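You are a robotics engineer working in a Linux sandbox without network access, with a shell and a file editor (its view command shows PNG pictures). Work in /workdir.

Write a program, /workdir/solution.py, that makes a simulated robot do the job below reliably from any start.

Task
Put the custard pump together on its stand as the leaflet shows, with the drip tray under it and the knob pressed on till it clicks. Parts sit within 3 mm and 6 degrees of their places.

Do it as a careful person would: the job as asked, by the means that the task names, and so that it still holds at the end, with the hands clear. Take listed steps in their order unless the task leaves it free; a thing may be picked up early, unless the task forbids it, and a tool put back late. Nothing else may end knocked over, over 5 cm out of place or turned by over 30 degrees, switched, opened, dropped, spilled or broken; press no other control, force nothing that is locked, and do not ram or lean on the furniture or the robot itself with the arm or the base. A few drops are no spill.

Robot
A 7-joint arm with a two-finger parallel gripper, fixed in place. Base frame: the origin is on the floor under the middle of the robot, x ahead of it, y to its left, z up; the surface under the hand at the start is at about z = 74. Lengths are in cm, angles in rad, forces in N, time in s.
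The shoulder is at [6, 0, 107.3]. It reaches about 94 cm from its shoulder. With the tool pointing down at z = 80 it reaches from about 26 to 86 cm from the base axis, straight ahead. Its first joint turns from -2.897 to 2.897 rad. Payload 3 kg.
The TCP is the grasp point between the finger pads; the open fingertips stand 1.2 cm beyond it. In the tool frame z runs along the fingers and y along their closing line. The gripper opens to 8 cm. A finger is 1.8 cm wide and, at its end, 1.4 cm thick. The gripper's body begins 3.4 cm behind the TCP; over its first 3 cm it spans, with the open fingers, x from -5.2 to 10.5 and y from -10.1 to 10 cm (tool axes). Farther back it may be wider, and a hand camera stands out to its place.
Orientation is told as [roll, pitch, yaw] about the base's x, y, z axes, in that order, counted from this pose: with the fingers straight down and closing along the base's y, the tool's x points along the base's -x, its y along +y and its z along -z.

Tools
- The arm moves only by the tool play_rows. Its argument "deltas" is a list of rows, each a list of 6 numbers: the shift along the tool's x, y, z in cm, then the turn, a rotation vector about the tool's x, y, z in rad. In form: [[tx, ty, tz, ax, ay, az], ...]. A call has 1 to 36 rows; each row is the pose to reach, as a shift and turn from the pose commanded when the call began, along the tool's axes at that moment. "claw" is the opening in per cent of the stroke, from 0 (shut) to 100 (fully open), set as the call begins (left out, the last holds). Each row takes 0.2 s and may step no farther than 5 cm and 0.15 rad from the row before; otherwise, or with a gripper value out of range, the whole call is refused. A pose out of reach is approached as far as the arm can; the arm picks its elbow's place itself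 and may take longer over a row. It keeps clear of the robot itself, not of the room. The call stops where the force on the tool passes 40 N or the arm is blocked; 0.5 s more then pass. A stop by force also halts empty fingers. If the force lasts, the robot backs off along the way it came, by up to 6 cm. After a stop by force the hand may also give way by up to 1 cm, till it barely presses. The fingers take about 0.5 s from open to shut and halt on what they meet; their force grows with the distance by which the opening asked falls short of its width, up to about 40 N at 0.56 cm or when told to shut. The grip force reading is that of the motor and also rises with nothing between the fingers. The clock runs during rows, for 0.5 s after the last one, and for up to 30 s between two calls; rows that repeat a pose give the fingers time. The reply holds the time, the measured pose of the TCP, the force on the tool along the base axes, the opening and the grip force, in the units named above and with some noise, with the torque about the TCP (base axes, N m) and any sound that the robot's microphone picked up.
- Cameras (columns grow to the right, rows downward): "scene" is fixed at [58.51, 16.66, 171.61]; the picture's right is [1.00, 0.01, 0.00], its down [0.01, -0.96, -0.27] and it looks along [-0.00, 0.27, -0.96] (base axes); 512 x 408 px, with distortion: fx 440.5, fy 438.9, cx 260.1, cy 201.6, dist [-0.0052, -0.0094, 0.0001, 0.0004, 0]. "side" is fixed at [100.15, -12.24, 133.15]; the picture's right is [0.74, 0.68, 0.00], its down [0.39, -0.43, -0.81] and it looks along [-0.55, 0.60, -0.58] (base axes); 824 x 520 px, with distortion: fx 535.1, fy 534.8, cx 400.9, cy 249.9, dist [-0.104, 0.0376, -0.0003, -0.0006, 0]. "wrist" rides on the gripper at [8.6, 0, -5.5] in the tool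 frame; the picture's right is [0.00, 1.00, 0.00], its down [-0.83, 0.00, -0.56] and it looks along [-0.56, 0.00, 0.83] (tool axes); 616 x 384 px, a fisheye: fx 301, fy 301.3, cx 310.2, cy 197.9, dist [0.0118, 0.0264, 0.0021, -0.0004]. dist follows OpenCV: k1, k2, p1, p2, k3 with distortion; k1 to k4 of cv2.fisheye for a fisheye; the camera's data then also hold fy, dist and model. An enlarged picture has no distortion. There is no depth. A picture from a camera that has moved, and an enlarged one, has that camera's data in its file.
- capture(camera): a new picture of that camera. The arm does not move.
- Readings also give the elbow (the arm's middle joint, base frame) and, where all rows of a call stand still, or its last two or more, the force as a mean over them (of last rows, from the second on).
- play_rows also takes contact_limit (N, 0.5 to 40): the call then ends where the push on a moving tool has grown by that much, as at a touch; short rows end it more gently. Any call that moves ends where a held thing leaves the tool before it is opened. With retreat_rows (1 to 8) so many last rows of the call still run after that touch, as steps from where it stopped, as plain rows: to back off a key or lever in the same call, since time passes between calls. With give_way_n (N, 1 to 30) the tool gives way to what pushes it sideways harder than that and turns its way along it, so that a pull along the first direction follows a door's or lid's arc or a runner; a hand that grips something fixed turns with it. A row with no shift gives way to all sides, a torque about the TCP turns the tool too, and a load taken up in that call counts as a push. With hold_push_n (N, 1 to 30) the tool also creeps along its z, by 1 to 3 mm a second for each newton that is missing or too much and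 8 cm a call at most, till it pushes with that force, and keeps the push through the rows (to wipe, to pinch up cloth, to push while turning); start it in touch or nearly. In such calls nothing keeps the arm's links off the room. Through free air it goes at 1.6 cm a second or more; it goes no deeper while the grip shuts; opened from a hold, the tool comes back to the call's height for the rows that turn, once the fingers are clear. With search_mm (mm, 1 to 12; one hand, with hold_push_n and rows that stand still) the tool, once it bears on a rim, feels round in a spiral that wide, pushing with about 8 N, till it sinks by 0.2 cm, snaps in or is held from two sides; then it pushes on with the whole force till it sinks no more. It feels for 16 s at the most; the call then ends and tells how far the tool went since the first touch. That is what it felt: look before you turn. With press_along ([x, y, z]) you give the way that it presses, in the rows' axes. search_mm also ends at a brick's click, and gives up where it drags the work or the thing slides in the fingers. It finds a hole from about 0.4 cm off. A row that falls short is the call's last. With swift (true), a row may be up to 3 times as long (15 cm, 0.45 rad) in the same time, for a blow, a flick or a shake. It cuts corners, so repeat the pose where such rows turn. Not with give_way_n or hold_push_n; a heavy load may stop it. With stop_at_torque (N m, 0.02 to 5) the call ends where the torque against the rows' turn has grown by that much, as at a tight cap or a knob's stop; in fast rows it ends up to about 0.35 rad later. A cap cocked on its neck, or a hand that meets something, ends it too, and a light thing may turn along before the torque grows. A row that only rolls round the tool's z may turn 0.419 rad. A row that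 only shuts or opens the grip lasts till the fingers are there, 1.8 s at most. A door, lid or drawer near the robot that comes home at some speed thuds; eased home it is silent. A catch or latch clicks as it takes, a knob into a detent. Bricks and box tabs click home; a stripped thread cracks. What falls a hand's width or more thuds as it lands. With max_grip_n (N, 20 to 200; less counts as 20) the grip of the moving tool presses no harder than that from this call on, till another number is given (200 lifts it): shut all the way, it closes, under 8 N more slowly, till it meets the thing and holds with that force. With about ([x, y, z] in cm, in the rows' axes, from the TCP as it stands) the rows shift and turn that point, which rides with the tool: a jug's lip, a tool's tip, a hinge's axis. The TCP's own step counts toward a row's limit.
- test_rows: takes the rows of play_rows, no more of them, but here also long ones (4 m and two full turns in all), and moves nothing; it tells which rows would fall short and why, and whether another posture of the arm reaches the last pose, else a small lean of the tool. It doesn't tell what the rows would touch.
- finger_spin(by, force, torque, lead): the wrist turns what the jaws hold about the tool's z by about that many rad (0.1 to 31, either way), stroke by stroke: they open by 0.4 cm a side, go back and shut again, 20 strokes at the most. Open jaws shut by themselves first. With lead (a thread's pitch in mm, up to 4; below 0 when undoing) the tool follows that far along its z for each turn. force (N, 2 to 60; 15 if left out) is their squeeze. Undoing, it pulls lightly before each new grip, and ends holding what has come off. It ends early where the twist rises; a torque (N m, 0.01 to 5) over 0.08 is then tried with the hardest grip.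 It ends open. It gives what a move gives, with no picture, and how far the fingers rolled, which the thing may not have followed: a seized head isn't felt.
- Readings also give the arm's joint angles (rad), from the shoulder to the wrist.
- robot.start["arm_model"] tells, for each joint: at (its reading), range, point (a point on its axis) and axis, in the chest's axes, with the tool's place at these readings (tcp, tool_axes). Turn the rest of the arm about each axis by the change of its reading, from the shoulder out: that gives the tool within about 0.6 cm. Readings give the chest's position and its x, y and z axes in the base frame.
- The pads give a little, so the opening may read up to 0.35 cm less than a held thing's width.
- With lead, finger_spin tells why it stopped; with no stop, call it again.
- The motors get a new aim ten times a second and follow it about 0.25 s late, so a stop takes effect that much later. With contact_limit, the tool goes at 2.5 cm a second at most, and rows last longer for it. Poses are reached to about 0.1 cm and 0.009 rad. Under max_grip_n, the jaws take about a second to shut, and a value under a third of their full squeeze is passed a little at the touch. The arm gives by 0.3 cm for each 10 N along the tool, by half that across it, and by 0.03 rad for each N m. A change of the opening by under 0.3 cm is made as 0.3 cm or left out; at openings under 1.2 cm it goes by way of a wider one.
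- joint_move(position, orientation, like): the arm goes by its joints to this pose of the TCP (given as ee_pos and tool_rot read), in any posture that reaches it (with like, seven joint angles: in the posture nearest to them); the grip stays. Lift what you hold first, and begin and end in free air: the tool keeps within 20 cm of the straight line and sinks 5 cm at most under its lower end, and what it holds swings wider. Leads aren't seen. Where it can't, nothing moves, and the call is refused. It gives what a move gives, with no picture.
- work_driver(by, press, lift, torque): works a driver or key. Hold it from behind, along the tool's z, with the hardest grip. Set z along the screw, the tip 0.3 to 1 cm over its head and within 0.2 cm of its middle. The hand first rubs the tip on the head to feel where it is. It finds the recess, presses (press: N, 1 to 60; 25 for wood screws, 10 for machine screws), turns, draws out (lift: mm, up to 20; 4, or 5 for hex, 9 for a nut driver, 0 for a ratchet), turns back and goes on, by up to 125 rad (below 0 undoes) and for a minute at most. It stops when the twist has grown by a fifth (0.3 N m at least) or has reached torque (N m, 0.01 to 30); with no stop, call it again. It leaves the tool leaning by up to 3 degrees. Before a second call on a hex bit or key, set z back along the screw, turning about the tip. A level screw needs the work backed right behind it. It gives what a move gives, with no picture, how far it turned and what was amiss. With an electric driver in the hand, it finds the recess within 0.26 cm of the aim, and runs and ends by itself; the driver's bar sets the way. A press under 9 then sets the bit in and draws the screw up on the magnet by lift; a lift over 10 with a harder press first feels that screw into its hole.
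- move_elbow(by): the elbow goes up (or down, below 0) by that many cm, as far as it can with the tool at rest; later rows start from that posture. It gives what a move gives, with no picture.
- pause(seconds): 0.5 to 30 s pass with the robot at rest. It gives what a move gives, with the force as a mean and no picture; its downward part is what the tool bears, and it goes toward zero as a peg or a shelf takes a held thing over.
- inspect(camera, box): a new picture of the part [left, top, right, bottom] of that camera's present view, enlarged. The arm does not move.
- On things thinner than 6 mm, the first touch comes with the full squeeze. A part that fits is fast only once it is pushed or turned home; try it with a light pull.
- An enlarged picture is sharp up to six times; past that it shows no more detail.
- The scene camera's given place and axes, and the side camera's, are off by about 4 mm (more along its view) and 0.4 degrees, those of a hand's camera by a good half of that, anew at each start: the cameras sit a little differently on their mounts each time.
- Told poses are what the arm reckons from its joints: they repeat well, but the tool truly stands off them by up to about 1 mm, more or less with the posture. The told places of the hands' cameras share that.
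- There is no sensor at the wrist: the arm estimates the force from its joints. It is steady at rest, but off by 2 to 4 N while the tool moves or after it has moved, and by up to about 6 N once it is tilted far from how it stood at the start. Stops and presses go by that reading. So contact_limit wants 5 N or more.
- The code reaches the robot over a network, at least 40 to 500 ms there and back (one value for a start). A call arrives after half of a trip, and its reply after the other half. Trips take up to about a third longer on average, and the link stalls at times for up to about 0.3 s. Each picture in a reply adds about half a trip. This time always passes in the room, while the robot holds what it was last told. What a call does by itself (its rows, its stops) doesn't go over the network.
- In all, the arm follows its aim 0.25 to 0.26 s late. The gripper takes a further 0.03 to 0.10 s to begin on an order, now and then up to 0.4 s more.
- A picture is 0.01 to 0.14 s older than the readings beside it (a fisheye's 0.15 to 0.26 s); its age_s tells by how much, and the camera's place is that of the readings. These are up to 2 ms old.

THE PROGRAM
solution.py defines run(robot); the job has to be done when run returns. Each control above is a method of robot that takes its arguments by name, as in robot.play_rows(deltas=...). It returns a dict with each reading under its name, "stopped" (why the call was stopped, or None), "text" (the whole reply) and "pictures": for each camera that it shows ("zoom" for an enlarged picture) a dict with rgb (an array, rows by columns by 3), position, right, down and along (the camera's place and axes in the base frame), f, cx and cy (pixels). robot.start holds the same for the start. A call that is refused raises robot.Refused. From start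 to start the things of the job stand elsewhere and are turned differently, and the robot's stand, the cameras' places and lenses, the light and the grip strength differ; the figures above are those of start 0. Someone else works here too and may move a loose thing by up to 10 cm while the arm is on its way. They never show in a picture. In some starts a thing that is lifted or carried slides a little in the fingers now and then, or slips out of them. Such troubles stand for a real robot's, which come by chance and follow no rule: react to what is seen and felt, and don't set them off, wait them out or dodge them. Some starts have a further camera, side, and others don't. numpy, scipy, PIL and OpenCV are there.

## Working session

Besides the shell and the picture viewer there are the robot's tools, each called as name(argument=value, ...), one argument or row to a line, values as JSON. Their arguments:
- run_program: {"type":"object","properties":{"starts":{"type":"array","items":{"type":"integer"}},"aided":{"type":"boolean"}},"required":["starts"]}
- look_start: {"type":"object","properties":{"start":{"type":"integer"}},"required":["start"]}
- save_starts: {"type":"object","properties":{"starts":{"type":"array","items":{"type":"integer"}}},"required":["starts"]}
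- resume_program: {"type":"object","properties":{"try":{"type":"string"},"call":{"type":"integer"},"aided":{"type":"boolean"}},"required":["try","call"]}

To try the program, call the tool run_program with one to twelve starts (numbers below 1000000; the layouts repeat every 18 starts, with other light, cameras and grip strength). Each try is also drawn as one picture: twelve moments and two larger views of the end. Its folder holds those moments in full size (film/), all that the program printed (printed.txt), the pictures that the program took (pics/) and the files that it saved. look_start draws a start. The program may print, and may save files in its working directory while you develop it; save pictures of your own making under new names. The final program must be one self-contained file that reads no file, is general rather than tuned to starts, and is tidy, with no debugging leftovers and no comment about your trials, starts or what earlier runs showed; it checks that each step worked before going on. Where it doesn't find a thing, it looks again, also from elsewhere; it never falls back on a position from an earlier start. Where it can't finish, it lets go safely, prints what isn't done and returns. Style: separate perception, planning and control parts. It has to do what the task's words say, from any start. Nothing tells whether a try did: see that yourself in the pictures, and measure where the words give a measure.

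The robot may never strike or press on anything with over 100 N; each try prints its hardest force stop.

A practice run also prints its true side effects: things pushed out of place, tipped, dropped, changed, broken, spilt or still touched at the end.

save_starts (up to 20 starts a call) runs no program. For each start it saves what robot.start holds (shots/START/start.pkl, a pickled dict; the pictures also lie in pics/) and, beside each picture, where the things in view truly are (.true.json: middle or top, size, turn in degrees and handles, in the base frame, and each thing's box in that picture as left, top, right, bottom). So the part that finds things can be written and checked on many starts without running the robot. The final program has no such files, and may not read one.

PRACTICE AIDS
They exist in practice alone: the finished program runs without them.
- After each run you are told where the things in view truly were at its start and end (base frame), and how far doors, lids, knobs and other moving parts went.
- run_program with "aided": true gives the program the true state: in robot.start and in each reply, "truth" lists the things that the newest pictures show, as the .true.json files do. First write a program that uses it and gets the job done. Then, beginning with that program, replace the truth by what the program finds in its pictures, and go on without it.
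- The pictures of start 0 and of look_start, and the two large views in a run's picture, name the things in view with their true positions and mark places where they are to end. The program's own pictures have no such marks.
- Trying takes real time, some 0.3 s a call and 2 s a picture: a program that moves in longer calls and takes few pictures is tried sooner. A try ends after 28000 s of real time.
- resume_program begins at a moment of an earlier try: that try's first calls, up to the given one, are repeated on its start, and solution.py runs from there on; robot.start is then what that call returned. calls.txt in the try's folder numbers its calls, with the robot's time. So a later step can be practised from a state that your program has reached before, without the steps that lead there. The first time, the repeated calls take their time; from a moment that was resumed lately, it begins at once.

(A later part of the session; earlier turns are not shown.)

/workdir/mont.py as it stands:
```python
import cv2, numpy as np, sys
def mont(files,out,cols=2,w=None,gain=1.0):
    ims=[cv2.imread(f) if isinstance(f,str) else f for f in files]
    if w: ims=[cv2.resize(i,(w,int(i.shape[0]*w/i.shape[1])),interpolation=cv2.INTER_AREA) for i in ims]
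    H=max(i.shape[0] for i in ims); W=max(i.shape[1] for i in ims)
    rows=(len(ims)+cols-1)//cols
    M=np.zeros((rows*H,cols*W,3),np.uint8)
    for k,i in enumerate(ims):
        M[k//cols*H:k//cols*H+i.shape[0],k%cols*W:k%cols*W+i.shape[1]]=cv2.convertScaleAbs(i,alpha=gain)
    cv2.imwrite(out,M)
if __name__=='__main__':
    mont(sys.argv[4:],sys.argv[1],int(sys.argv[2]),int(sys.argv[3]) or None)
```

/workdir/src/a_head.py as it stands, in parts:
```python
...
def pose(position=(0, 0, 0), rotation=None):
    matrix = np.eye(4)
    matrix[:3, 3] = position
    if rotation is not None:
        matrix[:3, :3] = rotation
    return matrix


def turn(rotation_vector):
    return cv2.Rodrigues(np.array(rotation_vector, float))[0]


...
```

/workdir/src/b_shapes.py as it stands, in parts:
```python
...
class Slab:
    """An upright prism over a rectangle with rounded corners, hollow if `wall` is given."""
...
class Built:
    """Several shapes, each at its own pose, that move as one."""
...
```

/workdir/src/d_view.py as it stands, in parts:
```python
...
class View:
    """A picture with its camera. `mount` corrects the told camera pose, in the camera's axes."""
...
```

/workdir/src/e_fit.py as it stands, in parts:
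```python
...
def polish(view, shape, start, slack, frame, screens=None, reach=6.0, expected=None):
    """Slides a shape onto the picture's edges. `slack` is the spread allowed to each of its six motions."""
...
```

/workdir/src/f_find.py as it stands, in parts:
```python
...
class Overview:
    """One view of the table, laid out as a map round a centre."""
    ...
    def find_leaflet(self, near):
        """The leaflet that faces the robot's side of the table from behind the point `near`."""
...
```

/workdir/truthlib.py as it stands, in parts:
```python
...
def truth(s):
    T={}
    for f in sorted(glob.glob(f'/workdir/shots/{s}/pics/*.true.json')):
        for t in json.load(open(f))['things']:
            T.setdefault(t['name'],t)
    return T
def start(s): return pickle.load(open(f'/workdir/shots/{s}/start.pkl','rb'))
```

```bash
cd /workdir && cat src/e_fit.py src/f_find.py; cat test_find.py truthlib.py
```

```text
@dataclass
class Match:
    place: np.ndarray
    score: float


def nudged(place, frame, motion):
    """The pose after a small shift and turn (six numbers) in the axes of `frame`."""
    return frame @ pose(motion[:3], turn(motion[3:])) @ inverse(frame) @ place


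def edge_errors(pixels, edges, reach):
    """Robust residuals of pixels against what `nearest_edges` found, and their weights."""
    found, normals, weights = edges
    errors = np.sum((pixels - found) * normals, axis=1)
    return errors, weights / (1 + (errors / (0.4 * reach)) ** 2)


def polish(view, shape, start, slack, frame, screens=None, reach=6.0, expected=None):
    """Slides a shape onto the picture's edges. `slack` is the spread allowed to each of its six motions."""
    slack = np.maximum(slack, 1e-6)
    expected = start if expected is None else expected
    place, tracing = start, None
    for stage, span in enumerate(np.maximum(reach * 0.62 ** np.arange(6), 2.0)):
        if stage % 2 == 0:
            tracing = Tracing(view, shape, place, screens)
        if len(tracing.points) < 12:
            return Match(place, 0.0)
        edges = tracing.nearest_edges(place, span)
        for _ in range(3):
            pixels = tracing.pixels(place)
            errors, weights = edge_errors(pixels, edges, span)
            slopes = np.column_stack([np.sum((tracing.pixels(nudged(place, frame, 1e-4 * motion)) - pixels)
                                             * edges[1], axis=1) / 1e-4 for motion in np.eye(6)]) * slack
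            weights = weights * 25 / len(pixels) / (0.4 * span) ** 2
            moved = inverse(frame) @ place @ inverse(expected) @ frame
            strain = np.clip(np.r_[moved[:3, 3], turn_vector(moved)] / slack, -30, 30)
            step = np.linalg.solve((slopes.T * weights) @ slopes + np.eye(6), -(slopes.T * weights) @ errors - strain)
            place = nudged(place, frame, step * slack)
    return Match(place, float(tracing.agreement(place, place[None], 1.0)[0]))


def scan(view, shape, guesses, directions, span, screens=None, keep=3):
    """Tries each guess on a grid of shifts along two directions; gives the best poses and the grid's step."""
    scale = view.scale(guesses[0][:3, 3])
    count = int(np.clip(span * scale / 1.5, 2, 18 if len(guesses) < 4 else 9))
    steps = np.linspace(-span, span, 2 * count + 1)
    shifts = np.array(list(itertools.product(steps, steps))) @ np.array(directions)
    step = span / count * scale
    found = []
    for guess in guesses:
        others = np.repeat(guess[None], len(shifts), axis=0)
        others[:, :3, 3] += shifts
        scores = Tracing(view, shape, guess, screens, count=140).agreement(guess, others, max(0.6 * step, 1.0))
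        for _ in range(2):
            best = scores.argmax()
            found.append(Match(others[best], float(scores[best])))
            scores[np.linalg.norm(shifts - shifts[best], axis=1) < 2.5 * span / count] = -1
    return sorted(found, key=lambda match: -match.score)[:keep], step


def locate(view, shape, guesses, span, slack, screens=None, pivot=None):
    """The best pose of a shape near the guesses, which may be off by `span` along the table."""
    found, step = scan(view, shape, guesses, np.eye(3)[:2], span, screens)
    return max((polish(view, shape, match.place, slack, pose(carry(match.place, np.zeros(3) if pivot is None else pivot)),
                       screens, 2 + 1.5 * step) for match in found), key=lambda match: match.score)


def spun(place, turns):
    return [place @ upright(0, 0, 0, 2 * np.pi * index / turns) for index in range(turns)]


def calibrate(pictures, shape, places, screens):
    """The hand camera's mount and the true pose of a round thing, from its views from several sides."""
    start = upright(*np.mean([place[:3, 3] for place in places], axis=0))
    spread = np.r_[np.full(3, 0.3), np.full(3, 0.006), 2.0, 2.0, 0.3, np.full(3 * len(pictures), 0.02)]

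    def unpack(values):
        return (pose(values[:3], turn(values[3:6])),
                [shifted(start, values[6:9] + wobble) for wobble in values[9:].reshape(-1, 3)])

    values, mount = np.zeros(len(spread)), np.eye(4)
    for reach in (5.0, 3.0, 2.0):
        tracings = [Tracing(View(picture, mount), shape, place, screen)
                    for picture, place, screen in zip(pictures, places, screens)]
        edges = [tracing.nearest_edges(place, reach) for tracing, place in zip(tracings, places)]

        def residuals(scaled):
            trial, spots = unpack(scaled * spread)
            errors = [scaled]
            for tracing, (found, normals, weights), spot in zip(tracings, edges, spots):
                local = carry(inverse(tracing.view.told @ trial) @ spot, tracing.points)
                error = np.sum((tracing.view.pixels(local) - found) * normals, axis=1)
                errors.append(0.5 * weights * np.arcsinh(error / 0.7))
            return np.concatenate(errors)

        values = least_squares(residuals, values, max_nfev=30).x
        mount, places = unpack(values * spread)
    return mount, shifted(start, (values * spread)[6:9]), np.abs((values * spread)[9:]).max()


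# ======================================================================================
# Perception: finding things anywhere on the table
# ======================================================================================

def ramp(values, low, high):
    return np.clip((values - low) / (high - low), 0, 1)


def colour_maps(rgb, grey):
    """For each pixel, how far it is of each colour, given the table's grey."""
    red, green, blue = np.moveaxis((np.float32(rgb) + 6) / (np.float32(grey) + 6), -1, 0)
    light = (red + green + blue) / 3
    redder, warmer, bluer = (red - green) / (red + green), (green - blue) / (green + blue), (blue - red) / (blue + red)
    plain = ramp(np.maximum(np.abs(redder), np.abs(warmer)), 0.17, 0.09)
    return {"blue": ramp(bluer, 0.05, 0.14) * ramp(warmer, 0.0, -0.04),
            "red": ramp(redder, 0.22, 0.36) * ramp(warmer - redder, 0.05, -0.1),
            "green": ramp(redder, -0.08, -0.2) * ramp(warmer, 0.04, 0.12),
            "yellow": ramp(warmer, 0.1, 0.25) * ramp(redder, 0.21, 0.15) * ramp(redder, -0.08, -0.02),
            "brown": ramp(warmer, 0.05, 0.15) * ramp(redder, 0.09, 0.16) * ramp(redder, 0.42, 0.34) * ramp(light, 1.15, 0.95),
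            "white": ramp(light, 1.12, 1.35) * plain,
            "dark": ramp(light, 0.68, 0.42) * ramp(np.maximum(np.abs(redder), np.abs(warmer)), 0.24, 0.14),
            "": np.zeros_like(light)}


class Overview:
    """One view of the table, laid out as a map round a centre."""

    CELL = 0.2

    def __init__(self, view, centre, radius, screens=None):
        self.view, self.centre, self.screens = view, np.array(centre, float), screens
        steps = np.arange(-radius, radius, self.CELL)
        self.grid = np.dstack([*np.meshgrid(steps, steps), np.zeros((len(steps), len(steps)))]) + self.centre
        pixels = view.project(self.grid[::4, ::4])
        colours = sample(view.rgb, pixels)[view.shows(pixels)] if view.shows(pixels).any() else view.rgb[0]
        spread = np.ptp(np.float32(colours), axis=1) / (colours.max(axis=1) + 1.0)
        self.colours = colour_maps(view.rgb, np.median(colours[spread <= np.median(spread)], axis=0))

    def _disc(self, inner, outer):
        steps = np.arange(-np.ceil(outer / self.CELL), np.ceil(outer / self.CELL) + 1) * self.CELL
        across, along = np.meshgrid(steps, steps)
        radius = np.hypot(across, along)
        band = ramp(radius, inner - self.CELL, inner) * ramp(radius, outer + self.CELL / 2, outer - self.CELL / 2)
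        return np.float32(band / band.sum()), np.arctan2(along, across)

    def likeness(self, look, lift=0.0):
        """For each cell, how far the colours and edges there are those of `look`."""
        pixels = self.view.project(self.grid + (look.height + lift) * UP)
        shown = np.float32(self.view.shows(pixels))
        colour = sample(self.colours[look.colour], pixels) * shown
        beyond = look.outer * (1.65 if look.turns > 8 else 1.0) + 0.7
        score = (cv2.filter2D(colour, -1, self._disc(look.inner, look.outer)[0])
                 - cv2.filter2D(colour, -1, self._disc(beyond, beyond + 0.9)[0]))
        if look.rim:
            flat = cv2.GaussianBlur(np.float32(sample(self.view.rgb, pixels)), (0, 0), 0.8)
            across, along = cv2.Sobel(flat, -1, 1, 0, scale=0.25), cv2.Sobel(flat, -1, 0, 1, scale=0.25)
            energy = (across ** 2 + along ** 2).mean(axis=2) + 60
            band, angle = self._disc(look.rim - 0.1, look.rim + 0.15)
            score += 0.8 * (cv2.filter2D((across ** 2 - along ** 2).mean(axis=2) / energy * shown, -1, band * np.cos(2 * angle))
                            + cv2.filter2D((2 * across * along).mean(axis=2) / energy * shown, -1, band * np.sin(2 * angle)))
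        return score * shown

    def spots(self, look, allowed, count, lift=0.0):
        """The likeliest allowed places for a look, as (likeness, point)."""
        score = self.likeness(look, lift)
        size = 2 * int(max(look.outer, 1.5) / self.CELL) + 1
        peaks = (score > 0.2) & (score >= cv2.dilate(score, np.ones((size, size), np.uint8)))
        ranked = sorted(zip(score[peaks], self.grid[peaks] + lift * UP), key=lambda spot: -spot[0])[:60]
        return list(itertools.islice((spot for spot in ranked if allowed(spot[1], look.height)), count))

    def find(self, kind, allowed, count=3, lift=0.0):
        """Upright places where the kind may stand, best first."""
        matches = []
        for likeness, point in self.spots(kind.look, allowed, count, lift):
            turns = kind.look.turns if kind.look.turns > 8 else 1
            slack = np.array([1, 1, 0, 0, 0, 0.2 * (turns > 1)])
            match = locate(self.view, kind.shape, spun(upright(*point), turns), 2.6 if turns > 1 else 0.5, slack)
            matches.append(Match(match.place, 0.5 * likeness + match.score))
        return sorted(matches, key=lambda match: -match.score)

    def find_leaflet(self, near):
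        """The leaflet that faces the robot's side of the table from behind the point `near`."""
        width, length = LEAFLET_SIZE
        foot, side = np.linspace(-0.48, 0.48, 25) * width, np.linspace(0.03, 0.6, 7) * length
        border = np.r_[np.c_[foot, 0 * foot], np.c_[0 * side - width / 2, side], np.c_[0 * side + width / 2, side]]
        inward = np.r_[np.tile([0, 1], (25, 1)), np.tile([1, 0], (7, 1)), np.tile([-1, 0], (7, 1))]
        face = LEAFLET.members[0][1]
        inside, outside = (carry(face, np.c_[border + sign * inward, np.zeros(len(border))]) for sign in (0.9, -0.9))
        white = cv2.GaussianBlur(self.colours["white"], (0, 0), 0.5 * self.view.scale(near))
        offsets = np.array([(x, y, 0) for x in np.arange(-24, 24.1, 1.2) for y in np.arange(5, 45, 0.7)])
        best = Match(np.eye(4), -1.0)
        for yaw in heading(near) - np.pi / 2 + np.radians(np.arange(-70, 71, 3)):
            frame = upright(*near, yaw)
            pixels = [self.view.project(carry(frame, offsets[:, None] + points)) for points in (inside, outside)]
            shown = self.view.shows(pixels[0]) & self.view.shows(pixels[1])
            scores = np.mean((sample(white, pixels[0]) - sample(white, pixels[1])) * shown, axis=1)
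            if scores.max() > best.score:
                best = Match(frame @ pose(offsets[scores.argmax()]), float(scores.max()))
        refined = polish(self.view, LEAFLET, best.place, np.array([1, 1, 0, 0, 0, 0.05]), best.place)
        return Match(refined.place, best.score)

import sys,time
for f in ('a_head','b_shapes','c_parts','d_view','e_fit','f_find'): exec(open(f'/workdir/src/{f}.py').read())
from truthlib import truth,start
import mont
NAME={'stand':'custard pump stand','drip tray':'drip tray','nozzle':'pump nozzle','seal ring':'seal ring','barrel':'pump barrel','spring':'plunger spring','hopper':'custard hopper','plunger':'pump plunger','sieve':'custard sieve','lid':'hopper lid','knob':'plunger knob','parts holder':'pump parts holder'}
ims=[]
for s in map(int,sys.argv[2:]):
    t0=time.time(); d=start(s); T=truth(s); v=View(d['pictures'][sys.argv[1]])
    c=np.array(T['custard pump stand']['centre']); c[2]=74
    o=Overview(v,c,48); lf=o.find_leaflet(c); out=['%d leaf %.2f'%(s,lf.score)]
    im=cv2.resize(v.rgb[:,:,::-1],None,fx=1,fy=1)
    for u in Tracing(v,LEAFLET,lf.place).pixels(lf.place): cv2.circle(im,tuple(np.int32(u)),1,(255,0,255),-1)
    L=Built((LEAFLET,lf.place))
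    def allowed(p,h):
        q=p+h*UP; ray=q+unit(v.eye-q)*np.arange(-4,45,.2)[:,None]
        return L.distance(ray).min()>.3
    for k in (STAND,HOLDER)+STEPS:
        t=T.get(NAME[k.name]); 
        if t is None: continue
        p=np.array(t['centre'][:2])
        if k is TRAY: a=np.radians(t['yaw']); p=p+1.6*np.array([-np.sin(a),np.cos(a)])
        ms=o.find(k,allowed,lift=.5*(k is PLUNGER))
        good=[m for m in ms if np.linalg.norm(m.place[:2,3]-p)<2.2]; bad=[m for m in ms if np.linalg.norm(m.place[:2,3]-p)>=2.2]
        ye=''
        if good and k.look.turns>8:
            e=np.degrees(wrap(heading(good[0].place[:,0])-np.radians(t['yaw'])))
            if k is HOLDER: e=(e+90)%180-90
            if abs(e)>4: ye='Y%d'%e
        g=good[0].score if good else 0; b=bad[0].score if bad else 0
        out.append('%s %d/%d%s%s'%(k.name.split()[-1][:4],100*g,100*b,ye,'!' if b>=g else ''))
    print(' '.join(out),'%.0fs'%(time.time()-t0)); ims.append(im)
mont.mont(ims,'pics/a.png',6,320)
import json, glob, pickle, numpy as np
def truth(s):
    T={}
    for f in sorted(glob.glob(f'/workdir/shots/{s}/pics/*.true.json')):
        for t in json.load(open(f))['things']:
            T.setdefault(t['name'],t)
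    return T
def start(s): return pickle.load(open(f'/workdir/shots/{s}/start.pkl','rb'))
```

```bash
cd /workdir && cat explib.py measure.py mont.py solution.py; python3 -c "
from truthlib import *
T=truth(0)
for k,v in T.items(): print(k,{a:b for a,b in v.items() if a!='name'})
d=start(0); print(d.keys()); print(d['arm_model'])
"
```

```text
import numpy as np, time, pickle, cv2
from scipy.spatial.transform import Rotation as Rot
R0=np.diag([-1.,1,-1])
def ori(yaw,tilt=0.):
    return Rot.from_euler('z',yaw,degrees=True).as_matrix()@Rot.from_euler('y',-tilt,degrees=True).as_matrix()@R0
LOG=[]
class Arm:
    def __init__(s,robot):
        s.r=robot; s.last=robot.start; s.cams=dict(robot.start['pictures'])
        s.p=np.array(s.last['ee_pos']); s.R=Rot.from_euler('xyz',s.last['tool_rot']).as_matrix()@R0
    def go(s,p,R=None,step=3.,**kw):
        p=np.array(p,float); R=s.R if R is None else R
        d=s.R.T@(p-s.p); w=Rot.from_matrix(s.R.T@R).as_rotvec()
        n=int(max(1,np.ceil(np.linalg.norm(d)/step),np.ceil(np.linalg.norm(w)/0.12)))
        rows=[list(np.r_[d,w]*k/n) for k in range(1,n+1)]
        rows+=[rows[-1]]*kw.pop('wait',0)
        s.last=s.r.play_rows(deltas=rows,**kw); l=s.last; s.p=np.array(l['ee_pos']); s.R=Rot.from_euler('xyz',l['tool_rot']).as_matrix()@R0
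        print('go',np.round(p,2),'->',l['ee_pos'],np.round(np.array(l['tool_rot'])-Rot.from_matrix(R@R0.T).as_euler('xyz'),3),l['stopped'],'F',l['wrist_force'],'w',l['gripper_width'],l['grasp_force'],'q',l['joint angles'][:3])
        
        return s.last
    def hold(s,n=3,**kw):
        l=s.last=s.r.play_rows(deltas=[[0]*6]*n,**kw); print('hold',kw,l['ee_pos'],l['stopped'],'F',l['wrist_force'],'w',l['gripper_width'],l['grasp_force']); return l
    def upd(s,l):
        s.last=l; s.p=np.array(l['ee_pos']); s.R=Rot.from_euler('xyz',l['tool_rot']).as_matrix()@R0
    def jm(s,p,R):
        az=np.arctan2(p[1],p[0]-6); e=Rot.from_matrix(R@R0.T).as_euler('xyz')
        l=s.r.joint_move(position=[float(x) for x in p],orientation=list(e),like=[az,.3,0,1.8,0,1.0,float((az-e[2]+.8+np.pi)%(2*np.pi)-np.pi-.8)]); s.upd(l); print('jm',p,l['ee_pos'],l['stopped'],l['joint angles'],l['clock'])
    def elbow(s,by=30):
        q=s.last['joint angles']; e=s.last['elbow']; l=s.r.move_elbow(by=by); s.upd(l); print('elbow',q,e,'->',l['joint angles'],l['elbow'],l['ee_pos'],l['stopped'],l['clock'],l['text'][-150:])
    def zoom(s,cam,P,half,tag):
        c=s.cams[cam]; P=np.array(P,float)
        if cam=='wrist':
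            Rc=np.array([[0,1,0],[-.826,0,-.563],[-.563,0,.826]]); q=Rc@(s.R.T@(P-s.p)-[8.64,-.03,-5.4])
            th=np.arctan2(np.hypot(q[0],q[1]),q[2]); rd=th*(1+.0118*th**2+.0264*th**4); u=q[:2]/np.hypot(*q[:2])*rd*301+[310.2,197.9]; W,H=616,384
        else:
            q=np.array([c['right'],c['down'],c['along']])@(P-c['position']); x=q[:2]/q[2]; r2=x@x
            u=x*(1+c['dist'][0]*r2+c['dist'][1]*r2*r2)*c['f']+[c['cx'],c['cy']]; H,W=c['rgb'].shape[:2]
        h=half*c['f']/np.linalg.norm(q)
        box=[max(0,u[0]-h),max(0,u[1]-h),min(W,u[0]+h),min(H,u[1]+h)]
        r=s.r.inspect(camera=cam,box=[int(b) for b in box]); z=r['pictures']['zoom']
        LOG.append(dict(tag=tag,pic=z,ee=s.last['ee_pos'],rot=s.last['tool_rot'],box=box,truth=r.get('truth'),w=s.last['gripper_width']))
        cv2.imwrite('z_%s.png'%tag,z['rgb'][:,:,::-1]); print('zoom',tag,np.round(box),r['text'][:40],z['f'],z['cx'],z['cy'])
        return r
    def save(s): pickle.dump(LOG,open('log.pkl','wb'))
import pickle
for f in ('a_head','b_shapes','d_view'): exec(open(f'/workdir/src/{f}.py').read())
L={}
for r in ('004','005','006'):
    try:
        for e in pickle.load(open(f'/workdir/runs/{r}_start0/log.pkl','rb')): L[r+e['tag']]=e
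    except Exception as x: print(r,x)
def draw(view,pts,out=None,col=(255,0,255),k=1):
    im=cv2.resize(view.rgb[:,:,::-1],None,fx=k,fy=k,interpolation=cv2.INTER_CUBIC) if out is None else out
    for u in pts: cv2.circle(im,tuple(np.int32(np.round(((u+.5)*k-.5)*16))),10,col,-1,cv2.LINE_AA,4)
    return im
import json
def pic(run,tag):
    if run+tag in L: return L[run+tag]['pic']
    import glob
    z=cv2.imread(f'/workdir/runs/{run}_start0/z_{tag}.png')
    for f in sorted(glob.glob(f'/workdir/runs/{run}_start0/pics/*zoom.png')):
        i=cv2.imread(f)
        if i.shape==z.shape and np.abs(i.astype(int)-z).mean()<.5:
            d=json.load(open(f[:-3]+'json')); d['rgb']=z[:,:,::-1].copy(); return d
def M6(x): return pose(x[:3],turn(x[3:6]))
def bundle(pics,outline,smooth,P0,mount,free_mount=False,sig_o=.1,fixed=(),per_view=0.03,span=.6,sig_p=(1,1,.003,1e-4,1e-4,1e-4),screens=None,own=False,reaches=(4,3,2.5,2,2,2)):
    O0=np.array(outline,float); O=O0.copy(); n=len(pics); m=mount.copy(); sp=np.array(sig_p)
    Ps=[]
    for k,p in enumerate(pics):
        P=P0[k] if own else P0
        v=View(p,M6(m)); t=Tracing(v,Turned(O,smooth),P,screens and screens[k]); g=np.linspace(-span,span,31)
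        C=np.array([shifted(P,[x,y,0]) for x in g for y in g]); Ps.append(C[t.agreement(P,C,max(1.5,span/15*v.scale(P[:3,3])*.7)).argmax()])
    x=np.r_[m,np.zeros(6),np.zeros(6*n),O.ravel()]
    def poses(x): return [ (P0[k] if own else P0)@M6(x[6:12])@M6(x[12+6*k:18+6*k]) for k in range(n)]
    so=np.full(O.shape,sig_o); so[O0==0]=1e-4
    for i,j in fixed: so[i,j]=1e-4
    for it,reach in enumerate(reaches):
        D=[]
        for k,p in enumerate(pics):
            v=View(p,M6(x[:6])); O=x[12+6*n:].reshape(-1,2); P=Ps[k] if it==0 else poses(x)[k]
            t=Tracing(v,Turned(np.round(O,4),smooth),P,screens and screens[k],count=500); e,nn,w=t.nearest_edges(P,reach)
            rz=np.c_[np.hypot(*t.points[:,:2].T),t.points[:,2]]; A=O; B=np.roll(O,-1,0)
            f=np.clip(((rz[:,None]-A)*(B-A)).sum(2)/((B-A)**2).sum(1),0,1); s=np.linalg.norm(A+f[...,None]*(B-A)-rz[:,None],axis=2).argmin(1)
            D.append((v,s,f[np.arange(len(s)),s],np.arctan2(t.points[:,1],t.points[:,0]),e,nn,w))
        def res(x,full=False):
            O=x[12+6*n:].reshape(-1,2); r=[]; px=[]
            for (v,s,f,a,e,nn,w),P in zip(D,poses(x)):
                rz=O[s]+f[:,None]*(np.roll(O,-1,0)[s]-O[s]); X=carry(P,np.c_[rz[:,0]*np.cos(a),rz[:,0]*np.sin(a),rz[:,1]])
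                u=v.pixels(carry(inverse(v.told@M6(x[:6])),X)); d=((u-e)*nn).sum(1); px.append(u)
                r.append(np.sign(d)*np.sqrt(np.log1p((d/.7)**2))*w*.5)
            if full: return px,r
            pv=np.tile(np.array([1,1,1,.02,.02,.02])*per_view,n) if not own else np.tile(sp,n)
            return np.r_[np.concatenate(r),(x[:6]-mount)/(np.array([.3,.3,.3,.005,.005,.005]) if free_mount else 1e-5),x[6:12]/(sp if not own else 1e-4),x[12:12+6*n]/pv,((O-O0)/so).ravel()]
        x=least_squares(res,x,x_scale='jac',max_nfev=25).x
    px,r=res(x,True)
    print('mount',np.round(x[:6],4),'pose',np.round(poses(x)[0][:3,3],3),np.round(x[9:12],4)); print('perview',np.round(x[12:12+6*n].reshape(-1,6)[:,:(6 if own else 3)],3).tolist()); print('outline',np.round(x[12+6*n:].reshape(-1,2),3).tolist(),'rms',np.sqrt(np.mean(np.concatenate(r)**2)).round(3))
    return x,[draw(d[0],u[::2]) for d,u in zip(D,px)]
def rect(v,P,z,xr,yr,k=40,gain=1.):
    X,Y=np.meshgrid(np.arange(xr[0],xr[1],1/k),np.arange(yr[1],yr[0],-1/k))
    im=cv2.convertScaleAbs(sample(v.rgb,v.project(carry(P,np.dstack([X,Y,X*0+z]))))[:,:,::-1],alpha=gain)
    for x in range(int(np.ceil(xr[0])),int(xr[1])+1):
        for y in range(int(np.ceil(yr[0])),int(yr[1])+1):
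            cv2.circle(im,(int((x-xr[0])*k),int((yr[1]-y)*k)),2 if x%5==0 and y%5==0 else 1,(0,0,255) if x==0 or y==0 else (0,255,255),-1)
    return im
def tune(pics,mk,par,steps,m,blur=1.0,rounds=4):
    V=[View(p,m) for p in pics]; par=dict(par)
    def sc(par,bl):
        sh,P=mk(**par); s=0
        for v in V:
            eye=carry(inverse(P),v.eye); pts,d=sh.edges(eye,.15); t=Tracing.__new__(Tracing); t.view=v
            ok=v.shows(v.project(carry(P,pts)),4); ok[ok]=~hidden(pts[ok],eye,sh); t.points,t.directions=pts[ok],d[ok]; s+=t.agreement(P,P[None],bl)[0]
        return s/len(V)
    for r in range(rounds):
        f=.5**r
        for k,st in steps.items():
            c=par[k]+st*f*np.arange(-3,4); par[k]=float(c[np.argmax([sc({**par,k:x},blur*(1+f)) for x in c])])
    print({k:round(x,3) for k,x in par.items()},sc(par,blur)); sh,P=mk(**par)
    return [draw(v,Tracing(v,sh,P).pixels(P)) for v in V]
import cv2, numpy as np, sys
def mont(files,out,cols=2,w=None,gain=1.0):
    ims=[cv2.imread(f) if isinstance(f,str) else f for f in files]
    if w: ims=[cv2.resize(i,(w,int(i.shape[0]*w/i.shape[1])),interpolation=cv2.INTER_AREA) for i in ims]
    H=max(i.shape[0] for i in ims); W=max(i.shape[1] for i in ims)
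    rows=(len(ims)+cols-1)//cols
    M=np.zeros((rows*H,cols*W,3),np.uint8)
    for k,i in enumerate(ims):
        M[k//cols*H:k//cols*H+i.shape[0],k%cols*W:k%cols*W+i.shape[1]]=cv2.convertScaleAbs(i,alpha=gain)
    cv2.imwrite(out,M)
if __name__=='__main__':
    mont(sys.argv[4:],sys.argv[1],int(sys.argv[2]),int(sys.argv[3]) or None)
import numpy as np, time, pickle, cv2
from scipy.spatial.transform import Rotation as Rot
R0=np.diag([-1.,1,-1])
def ori(yaw,tilt=0.):
    return Rot.from_euler('z',yaw,degrees=True).as_matrix()@Rot.from_euler('y',-tilt,degrees=True).as_matrix()@R0
LOG=[]
class Arm:
    def __init__(s,robot):
        s.r=robot; s.last=robot.start; s.cams=dict(robot.start['pictures'])
        s.p=np.array(s.last['ee_pos']); s.R=Rot.from_euler('xyz',s.last['tool_rot']).as_matrix()@R0
    def go(s,p,R=None,step=3.,**kw):
        p=np.array(p,float); R=s.R if R is None else R
        d=s.R.T@(p-s.p); w=Rot.from_matrix(s.R.T@R).as_rotvec()
        n=int(max(1,np.ceil(np.linalg.norm(d)/step),np.ceil(np.linalg.norm(w)/0.12)))
        rows=[list(np.r_[d,w]*k/n) for k in range(1,n+1)]
        rows+=[rows[-1]]*kw.pop('wait',0)
        s.last=s.r.play_rows(deltas=rows,**kw); l=s.last; s.p=np.array(l['ee_pos']); s.R=Rot.from_euler('xyz',l['tool_rot']).as_matrix()@R0
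        print('go',np.round(p,2),'->',l['ee_pos'],np.round(np.array(l['tool_rot'])-Rot.from_matrix(R@R0.T).as_euler('xyz'),3),l['stopped'],'F',l['wrist_force'],'w',l['gripper_width'],l['grasp_force'],'q',l['joint angles'][:3])
        
        return s.last
    def hold(s,n=3,**kw):
        l=s.last=s.r.play_rows(deltas=[[0]*6]*n,**kw); print('hold',kw,l['ee_pos'],l['stopped'],'F',l['wrist_force'],'w',l['gripper_width'],l['grasp_force']); return l
    def upd(s,l):
        s.last=l; s.p=np.array(l['ee_pos']); s.R=Rot.from_euler('xyz',l['tool_rot']).as_matrix()@R0
    def jm(s,p,R):
        az=np.arctan2(p[1],p[0]-6); e=Rot.from_matrix(R@R0.T).as_euler('xyz')
        l=s.r.joint_move(position=[float(x) for x in p],orientation=list(e),like=[az,.3,0,1.8,0,1.0,float((az-e[2]+.8+np.pi)%(2*np.pi)-np.pi-.8)]); s.upd(l); print('jm',p,l['ee_pos'],l['stopped'],l['joint angles'],l['clock'])
    def elbow(s,by=30):
        q=s.last['joint angles']; e=s.last['elbow']; l=s.r.move_elbow(by=by); s.upd(l); print('elbow',q,e,'->',l['joint angles'],l['elbow'],l['ee_pos'],l['stopped'],l['clock'],l['text'][-150:])
    def zoom(s,cam,P,half,tag):
        c=s.cams[cam]; P=np.array(P,float)
        if cam=='wrist':
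            Rc=np.array([[0,1,0],[-.826,0,-.563],[-.563,0,.826]]); q=Rc@(s.R.T@(P-s.p)-[8.64,-.03,-5.4])
            th=np.arctan2(np.hypot(q[0],q[1]),q[2]); rd=th*(1+.0118*th**2+.0264*th**4); u=q[:2]/np.hypot(*q[:2])*rd*301+[310.2,197.9]; W,H=616,384
        else:
            q=np.array([c['right'],c['down'],c['along']])@(P-c['position']); x=q[:2]/q[2]; r2=x@x
            u=x*(1+c['dist'][0]*r2+c['dist'][1]*r2*r2)*c['f']+[c['cx'],c['cy']]; H,W=c['rgb'].shape[:2]
        h=half*c['f']/np.linalg.norm(q)
        box=[max(0,u[0]-h),max(0,u[1]-h),min(W,u[0]+h),min(H,u[1]+h)]
        r=s.r.inspect(camera=cam,box=[int(b) for b in box]); z=r['pictures']['zoom']
        LOG.append(dict(tag=tag,pic=z,ee=s.last['ee_pos'],rot=s.last['tool_rot'],box=box,truth=r.get('truth'),w=s.last['gripper_width']))
        cv2.imwrite('z_%s.png'%tag,z['rgb'][:,:,::-1]); print('zoom',tag,np.round(box),r['text'][:40],z['f'],z['cx'],z['cy'])
        return r
    def save(s): pickle.dump(LOG,open('log.pkl','wb'))
def run(robot):
    a=Arm(robot)
    T={t['name'].split()[-1]:np.array(t['centre']) for t in robot.start['truth'] if t['name']!='narrow tray'}
    S=np.array([68,18,104.])
    def show(n,off,z,yaw,half,claw=60,shut=0,tls=(35,62)):
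        P=np.r_[T[n][:2]+off,z]
        a.go([a.p[0],a.p[1],99]); a.jm([P[0],P[1],99],ori(yaw)); a.hold(1,claw=claw)
        a.go(P+[0,0,5],ori(yaw)); a.zoom('wrist',T[n],half,n+'_pre')
        a.go(P+[0,0,2],ori(yaw)); a.go(P,ori(yaw),step=.7); a.go(P,ori(yaw)); a.hold(claw=shut); a.go(P+[0,0,2],step=1); a.go([P[0],P[1],104])
        c=ori(yaw).T@(T[n]-P)
        a.zoom('wrist',a.p+a.R@c,half,n+'_held')
        for tl in tls:
            a.go(S,ori(-46,tl)); a.zoom('side',a.p+a.R@c,half,n+'_side%d'%tl)
        a.go(S,ori(0,0)); a.elbow()
        a.go([P[0],P[1],100],ori(yaw)); a.go(P+[0,0,3],ori(yaw)); a.go(P+[0,0,.05],ori(yaw),step=.6); a.hold(claw=claw); a.go(P+[0,0,3],step=1)
    o=np.zeros(2)
    P=np.r_[T['ring'][:2],75.35]
    a.jm(P+[0,0,15],ori(20)); a.go(P+[0,0,3],ori(20),claw=60)
    for c in (44,42,40,37):
        a.go(P,ori(20),step=.7); a.go(P,ori(20)); a.hold(claw=c); a.go(P+[0,0,2],step=1); a.hold(); a.zoom('wrist',a.p-[0,0,1.5],3,'ring%d'%c);  a.go(P,ori(20),step=.7); a.hold(claw=60); a.go(P+[0,0,2],step=1)
    show('knob',o,76.6,45,3,60); show('sieve',o,76.2,55,6,tls=(35,))
    show('hopper',5.2*np.array([np.cos(np.radians(-45)),np.sin(np.radians(-45))]),80.6,45,7.5,40,tls=(35,62,85))
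    show('tray',4.0*np.array([np.cos(np.radians(-43)),np.sin(np.radians(-43))]),75.6,137,7.5,40,tls=(35,))
    a.go(a.p+[0,0,20])
    for k,(y,t) in enumerate([(36,0),(126,0),(-54,0),(36,-25)]):
        R=ori(y,t); p=T['stand']-R@(np.array([8.64,0,-5.4])+27*np.array([-np.sin(.6),0,np.cos(.6)]))
        a.jm(p,R); a.zoom('wrist',T['stand'],10.5,'stand%d'%k)
        if k in (0,3): a.zoom('wrist',[49.4,33.8,81.6],3,'hole%d'%k)
    a.jm([60,30,100],ori(30))
    for d in ([.03,0,0],[.05,0,0],[-.05,0,0],[0,.05,0],[0,.1,0],[0,-.1,0],[0,0,.05],[0,0,0],[0,0,0]):
        p=a.p.copy(); l=robot.play_rows(deltas=[list(a.R.T@d)+[0,0,0]]); a.upd(l); print(d,np.round(a.p-p,2),l['tool_rot'])
    a.save()
custard pump stand {'centre': [51.3, 35.2, 77.8], 'size': [13.0, 16.0, 7.6], 'yaw': -54.0, 'tilt': 0, 'foot_top_z': [74.0, 81.6], 'box': [186, 196, 277, 283]}
drip tray {'centre': [66.1, 18.0, 74.9], 'size': [8.0, 11.2, 1.8], 'yaw': 47.0, 'tilt': 0, 'foot_top_z': [74.0, 75.8], 'box': [267, 288, 321, 340]}
pump nozzle {'centre': [60.6, 48.2, 76.4], 'size': [2.4, 2.4, 4.8], 'yaw': 175.0, 'tilt': 0, 'foot_top_z': [74.0, 78.8], 'box': [268, 173, 279, 187]}
seal ring {'centre': [60.5, 12.2, 74.4], 'size': [3.8, 3.8, 0.8], 'yaw': 54.0, 'tilt': 0, 'foot_top_z': [74.0, 74.8], 'box': [263, 338, 281, 357]}
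pump barrel {'centre': [76.7, 24.2, 76.6], 'size': [3.4, 3.4, 5.2], 'yaw': 83.0, 'tilt': 0, 'foot_top_z': [74.0, 79.2], 'box': [339, 280, 360, 298]}
plunger spring {'centre': [40.9, 28.0, 75.3], 'size': [2.3, 2.2, 2.6], 'yaw': 61.0, 'tilt': 0, 'foot_top_z': [74.0, 76.6]}
custard hopper {'centre': [49.0, 58.6, 77.6], 'size': [10.6, 10.6, 7.2], 'yaw': -26.0, 'tilt': 0, 'foot_top_z': [74.0, 81.2], 'box': [198, 109, 246, 157]}
pump plunger {'centre': [74.7, 34.2, 80.1], 'size': [2.4, 2.4, 11.2], 'yaw': -45.0, 'tilt': 0, 'foot_top_z': [74.5, 85.7], 'box': [331, 233, 348, 249]}
custard sieve {'centre': [29.8, 57.0, 75.0], 'size': [9.7, 9.7, 2.1], 'yaw': -117.0, 'tilt': 0, 'foot_top_z': [74.0, 76.1], 'box': [123, 128, 165, 168]}
hopper lid {'centre': [38.0, 44.7, 75.3], 'size': [10.8, 10.8, 2.6], 'yaw': -53.0, 'tilt': 0, 'foot_top_z': [74.0, 76.6], 'box': [151, 176, 198, 220]}
plunger knob {'centre': [68.8, 26.8, 75.3], 'size': [3.8, 3.8, 2.7], 'yaw': -26.0, 'tilt': 0, 'foot_top_z': [74.0, 76.7], 'box': [302, 268, 320, 285]}
pump parts holder {'centre': [72.7, 36.1, 75.1], 'size': [11.0, 4.5, 2.3], 'yaw': -45.0, 'tilt': 0, 'foot_top_z': [74.0, 76.3], 'box': [303, 211, 352, 259]}
dict_keys(['stopped', 'text', 'clock', 'ee_pos', 'tool_rot', 'wrist_force', 'wrist_torque', 'gripper_width', 'grasp_force', 'joint angles', 'elbow', 'chest position', 'chest axes', 'pictures', 'arm_model'])
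{'at': [0.53337, -0.31835, 0.02793, 2.47278, 0.01047, 0.98751, 0.55414], 'range': [[-2.86234, 2.86234], [-1.72788, 1.72788], [-2.86234, 2.86234], [0.10472, 3.03687], [-2.86234, 2.86234], [-0.57596, 3.12414], [-3.64774, 2.07694]], 'point': [[6.0, 0.0, 0.0], [6.0, 0.0, 0.0], [-2.52, -5.03, 30.01], [4.11, -0.85, 32.59], [35.18, 18.48, 18.31], [35.18, 18.48, 18.31], [42.65, 23.11, 7.6]], 'axis': [[0.0, 0.0, 1.0], [-0.5085, 0.8611, 0.0], [-0.2695, -0.1591, 0.9498], [-0.5312, 0.8472, -0.0088], [0.7095, 0.4391, -0.5512], [-0.5263, 0.8503, 0.0], [-0.0005, -0.0003, -1.0]], 'slides': [False, False, False, False, False, False, False], 'tcp': [42.65, 23.11, -2.4], 'tool_axes': [[-1.0, -0.0001, 0.0005], [-0.0001, 1.0, -0.0003], [-0.0005, -0.0003, -1.0]]}
```

View /workdir/start0/pics/000_side.png

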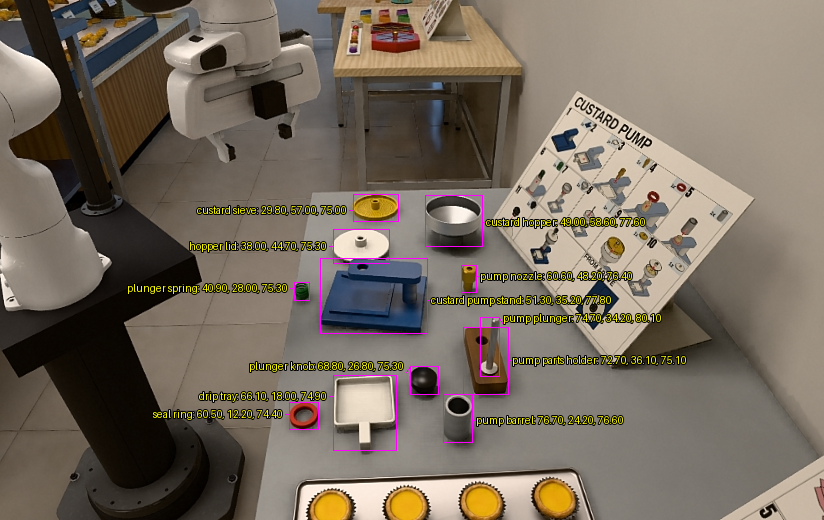

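View /workdir/pics/a.png

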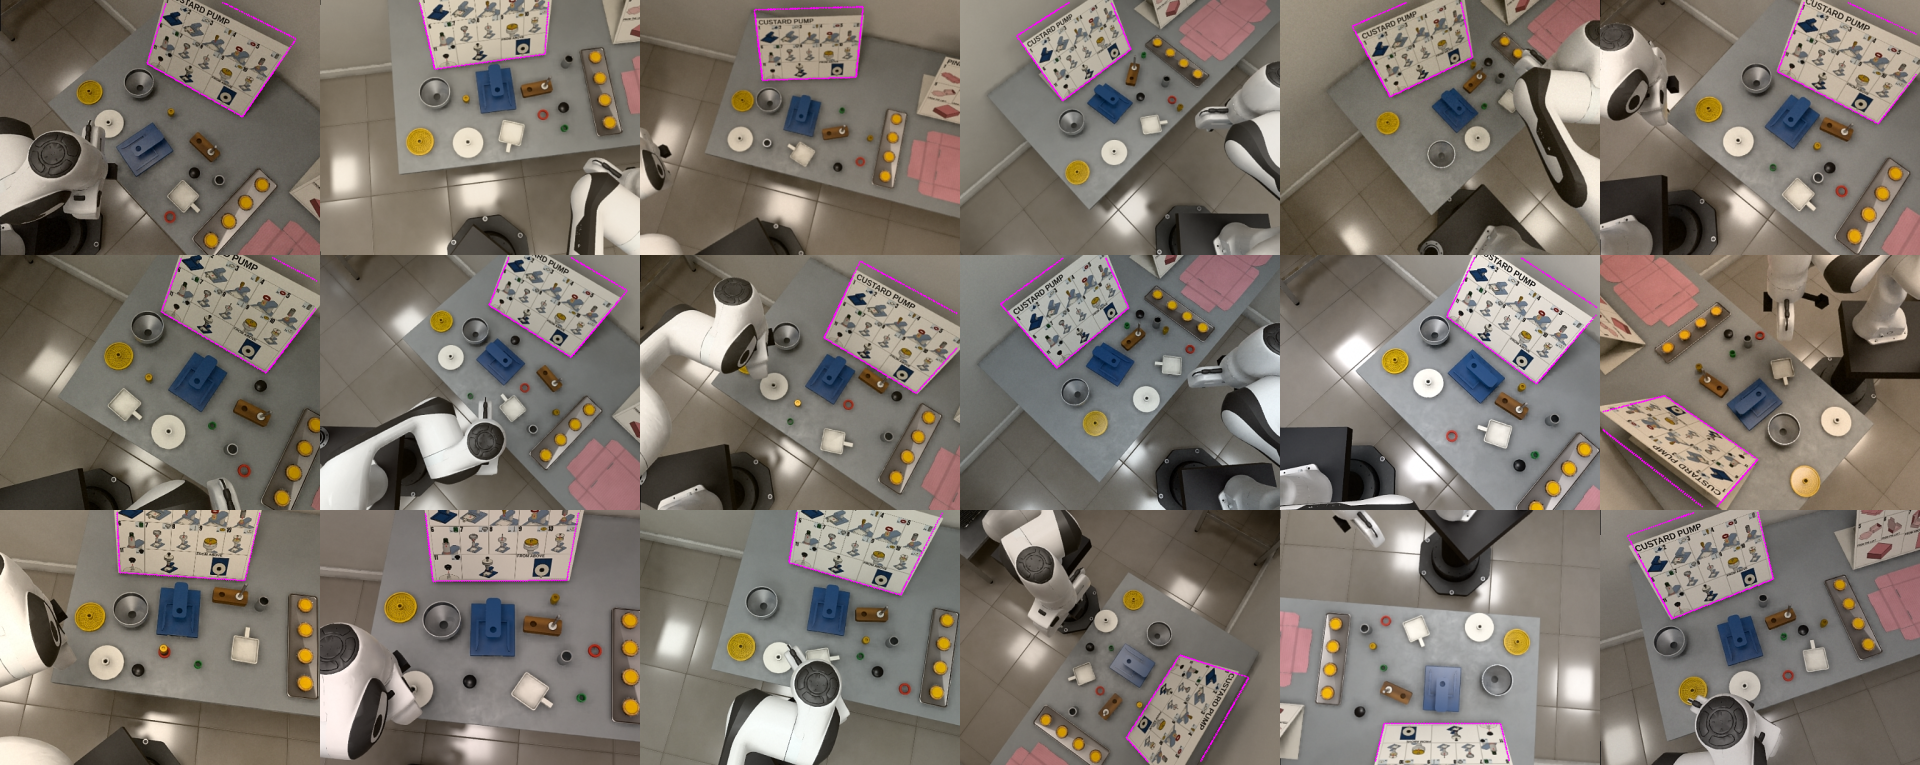

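```bash
cd /workdir && cat > /tmp/leaf.py <<'EOF'
import sys
for f in ('a_head','b_shapes','c_parts','d_view','e_fit','f_find'): exec(open(f'/workdir/src/{f}.py').read())
sys.path.insert(0,'/workdir')
from truthlib import truth,start
data=[]
for s in (0,2,3,7,9,17,11,5):
    d=start(s); T=truth(s); c=np.array(T['custard pump stand']['centre']); c[2]=74
    v=View(d['pictures']['scene']); lf=Overview(v,c,48).find_leaflet(c)
    data.append((s,[v]+([View(d['pictures']['side'])] if 'side' in d['pictures'] else []),lf.place))
    print(s,len(data[-1][1]),[ (k,t['centre'],t['size'],t['yaw']) for k,t in T.items() if 'leaf' in k or 'instr' in k], lf.place[:3,3].round(1))
for sl in (52,55,58,61,64,67):
    row=[]
    for L in (28,29,29.7,30.5,31.5,32.3):
        sh=Built((Slab((-21, 21), (0, L), (-0.2, 0)), pose((0, 0, 0.15), turn([np.radians(sl), 0, 0]))))
        row.append(np.mean([polish(v,sh,p,np.array([1,1,0,0,0,.05]),p,reach=4).score for s,vs,p in data for v in vs]))
    print(sl,np.round(row,2))
r=[]
for s in range(18):
    T=truth(s); r.append(sorted((round(np.hypot(t['centre'][0]-6,t['centre'][1])),k.split()[-1]) for k,t in T.items() if 'pump' in k or 'plunger' in k or 'ring' in k or 'hopper' in k or 'sieve' in k or 'drip' in k)[:2])
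print(r); print(set(k for s in range(18) for k in truth(s)))
print([ (s,list(start(s)['pictures'])) for s in range(18)])
EOF
python3 /tmp/leaf.py; grep -h "out of reach\|fall" runs/*/printed.txt | head -5; ls runs/006_start0; head -20 runs/006_start0/calls.txt; python3 -c "
from truthlib import *
print(start(0)['text'])"
```

```text
0 2 [] [69.8 58.7 74. ]
2 2 [] [65.9 61.7 74. ]
3 2 [] [79.5 53.9 74. ]
7 2 [] [68.9 64.4 74. ]
9 2 [] [73.4 52.6 74. ]
17 2 [] [79.3 50.6 74. ]
11 2 [] [70.  43.5 74. ]
5 2 [] [77.8 44.1 74. ]
52 [0.28 0.35 0.32 0.31 0.28 0.26]
55 [0.28 0.35 0.37 0.34 0.3  0.28]
58 [0.28 0.33 0.43 0.43 0.33 0.31]
61 [0.32 0.29 0.37 0.49 0.36 0.34]
64 [0.35 0.3  0.33 0.45 0.4  0.33]
67 [0.28 0.3  0.28 0.34 0.39 0.34]
[[(45, 'spring'), (55, 'lid')], [(51, 'lid'), (52, 'tray')], [(53, 'tray'), (54, 'barrel')], [(55, 'tray'), (57, 'nozzle')], [(42, 'hopper'), (43, 'lid')], [(48, 'lid'), (52, 'sieve')], [(47, 'tray'), (48, 'lid')], [(52, 'spring'), (59, 'lid')], [(43, 'spring'), (50, 'nozzle')], [(50, 'lid'), (57, 'tray')], [(49, 'ring'), (52, 'sieve')], [(43, 'tray'), (45, 'lid')], [(40, 'knob'), (44, 'lid')], [(46, 'lid'), (51, 'knob')], [(53, 'lid'), (54, 'tray')], [(42, 'lid'), (47, 'sieve')], [(50, 'lid'), (53, 'ring')], [(53, 'lid'), (56, 'sieve')]]
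{'custard sieve', 'custard hopper', 'narrow tray', 'pump parts holder', 'seal ring', 'plunger spring', 'pump nozzle', 'plunger knob', 'pump barrel', 'hopper lid', 'drip tray', 'pump plunger', 'custard pump stand', 'tartlet'}
[(0, ['scene', 'wrist', 'side']), (1, ['scene', 'wrist', 'side']), (2, ['scene', 'wrist', 'side']), (3, ['scene', 'wrist', 'side']), (4, ['scene', 'wrist', 'side']), (5, ['scene', 'wrist', 'side']), (6, ['scene', 'wrist', 'side']), (7, ['scene', 'wrist', 'side']), (8, ['scene', 'wrist', 'side']), (9, ['scene', 'wrist', 'side']), (10, ['scene', 'wrist', 'side']), (11, ['scene', 'wrist', 'side']), (12, ['scene', 'wrist', 'side']), (13, ['scene', 'wrist', 'side']), (14, ['scene', 'wrist', 'side']), (15, ['scene', 'wrist', 'side']), (16, ['scene', 'wrist', 'side']), (17, ['scene', 'wrist', 'side'])]
{'stopped': None, 'text': 'would fall short: row 2 (row 2: the arm is stretched; short by 12.9 cm and 0.0 rad; no clear posture reaches the last pose from here)', 'would fall short': 'row 2 (row 2: the arm is stretched; short by 12.9 cm and 0.0 rad; no clear posture reaches the last pose from here)', 'truth': [{'name': 'custard pump stand', 'centre': [51.3, 35.2, 77.8], 'size': [13.0, 16.0, 7.6], 'yaw': -54.0, 'tilt': 0, 'foot_top_z': [74.0, 81.6]}, {'name': 'drip tray', 'centre': [66.1, 18.0, 74.9], 'size': [8.0, 11.2, 1.8], 'yaw': 47.0, 'tilt': 0, 'foot_top_z': [74.0, 75.8]}, {'name': 'pump nozzle', 'centre': [60.6, 48.2, 76.4], 'size': [2.4, 2.4, 4.8], 'yaw': 175.0, 'tilt': 0, 'foot_top_z': [74.0, 78.8]}, {'name': 'seal ring', 'centre': [60.5, 12.2, 74.4], 'size': [3.8, 3.8, 0.8], 'yaw': 54.0, 'tilt': 0, 'foot_top_z': [74.0, 74.8]}, {'name': 'pump barrel', 'centre': [76.7, 24.2, 76.6], 'size': [3.4, 3.4, 5.2], 'yaw': 83.0, 'tilt': 0, 'foot_top_z': [74.0, 79.2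]}, {'name': 'plunger spring', 'centre': [40.9, 28.0, 75.3], 'size': [2.3, 2.2, 2.6], 'yaw': 61.0, 'tilt': 0, 'foot_top_z': [74.0, 76.6]}, {'name': 'custard hopper', 'centre': [49.0, 58.6, 77.6], 'size': [10.6, 10.6, 7.2], 'yaw': -26.0, 'tilt': 0, 'foot_top_z': [74.0, 81.2]}, {'name': 'pump plunger', 'centre': [74.7, 34.2, 80.1], 'size': [2.4, 2.4, 11.2], 'yaw': -45.0, 'tilt': 0, 'foot_top_z': [74.5, 85.7]}, {'name': 'custard sieve', 'centre': [29.8, 57.0, 75.0], 'size': [9.7, 9.7, 2.1], 'yaw': -117.0, 'tilt': 0, 'foot_top_z': [74.0, 76.1]}, {'name': 'hopper lid', 'centre': [38.0, 44.7, 75.3], 'size': [10.8, 10.8, 2.6], 'yaw': -53.0, 'tilt': 0, 'foot_top_z': [74.0, 76.6]}, {'name': 'plunger knob', 'centre': [68.8, 26.8, 75.3], 'size': [3.8, 3.8, 2.7], 'yaw': -26.0, 'tilt': 0, 'foot_top_z': [74.0, 76.7]}, {'name': 'pump parts holder', 'centre': [72.7, 36.1, 75.1], 'size': [11.0, 4.5, 2.3], 'yaw': -45.0, 'tilt': 0, 'foot_top_z': [74.0, 76.3]}, {'name': 'tartlet', 'centre': [73.8, 5.2, 75.5], 'size': [5.0, 5.2, 2.3], 'yaw': 135.0, 'tilt': 0, 'foot_top_z': [74.4, 76.7]}, {'name': 'tartlet', 'centre': [79.8, 11.2, 75.5], 'size': [5.0, 5.2, 2.3], 'yaw': -175.0, 'tilt': 0, 'foot_top_z': [74.4, 76.7]}, {'name': 'narrow tray', 'centre': [82.7, 14.1, 74.4], 'size': [9.5, 34.0, 0.8], 'yaw': -45.0, 'tilt': 0, 'foot_top_z': [74.0, 74.8]}, {'name': 'tartlet', 'centre': [85.7, 17.1, 75.5], 'size': [5.0, 5.2, 2.3], 'yaw': -125.0, 'tilt': 0, 'foot_top_z': [74.4, 76.7]}], 'pictures': {}} 0.42879605293273926
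calls.txt
film
film.png
log.pkl
pics
printed.txt
solution.py
z_hole0.png
z_hole3.png
z_hopper_held.png
z_hopper_pre.png
z_hopper_side35.png
z_hopper_side62.png
z_hopper_side85.png
z_knob_held.png
z_knob_pre.png
z_knob_side35.png
z_knob_side62.png
z_ring37.png
z_ring40.png
z_ring42.png
z_ring44.png
z_sieve_held.png
z_sieve_pre.png
z_sieve_side35.png
z_stand0.png
z_stand1.png
z_stand2.png
z_stand3.png
z_tray_held.png
z_tray_pre.png
z_tray_side35.png
1 1.9 s joint_move
2 3.9 s play_rows
3 5.8 s play_rows
4 6.8 s play_rows
5 8.5 s play_rows
6 10.0 s play_rows
7 11.4 s play_rows
8 11.8 s inspect
9 13.7 s play_rows
10 15.8 s play_rows
11 17.0 s play_rows
12 18.5 s play_rows
13 19.6 s play_rows
14 21.2 s play_rows
15 22.8 s play_rows
16 24.2 s play_rows
17 24.7 s inspect
18 26.4 s play_rows
19 28.0 s play_rows
20 29.3 s play_rows
clock: 0.0
ee_pos: [42.64, 23.11, 104.91]
tool_rot: [0.0, 0.0, 0.0]
wrist_force: [0.0, 0.0, 0.0]
wrist_torque: [0.0, 0.0, 0.0]
gripper_width: 8.0
grasp_force: 0.0
joint angles: [0.534, -0.318, 0.028, 2.473, 0.01, 0.988, 0.553]
elbow: [4.1, -0.8, 139.9]
chest position: [0.0, 0.0, 107.31]
chest axes: [[1.0, 0.0, 0.0], [0.0, 1.0, 0.0], [0.0, 0.0, 1.0]]
```

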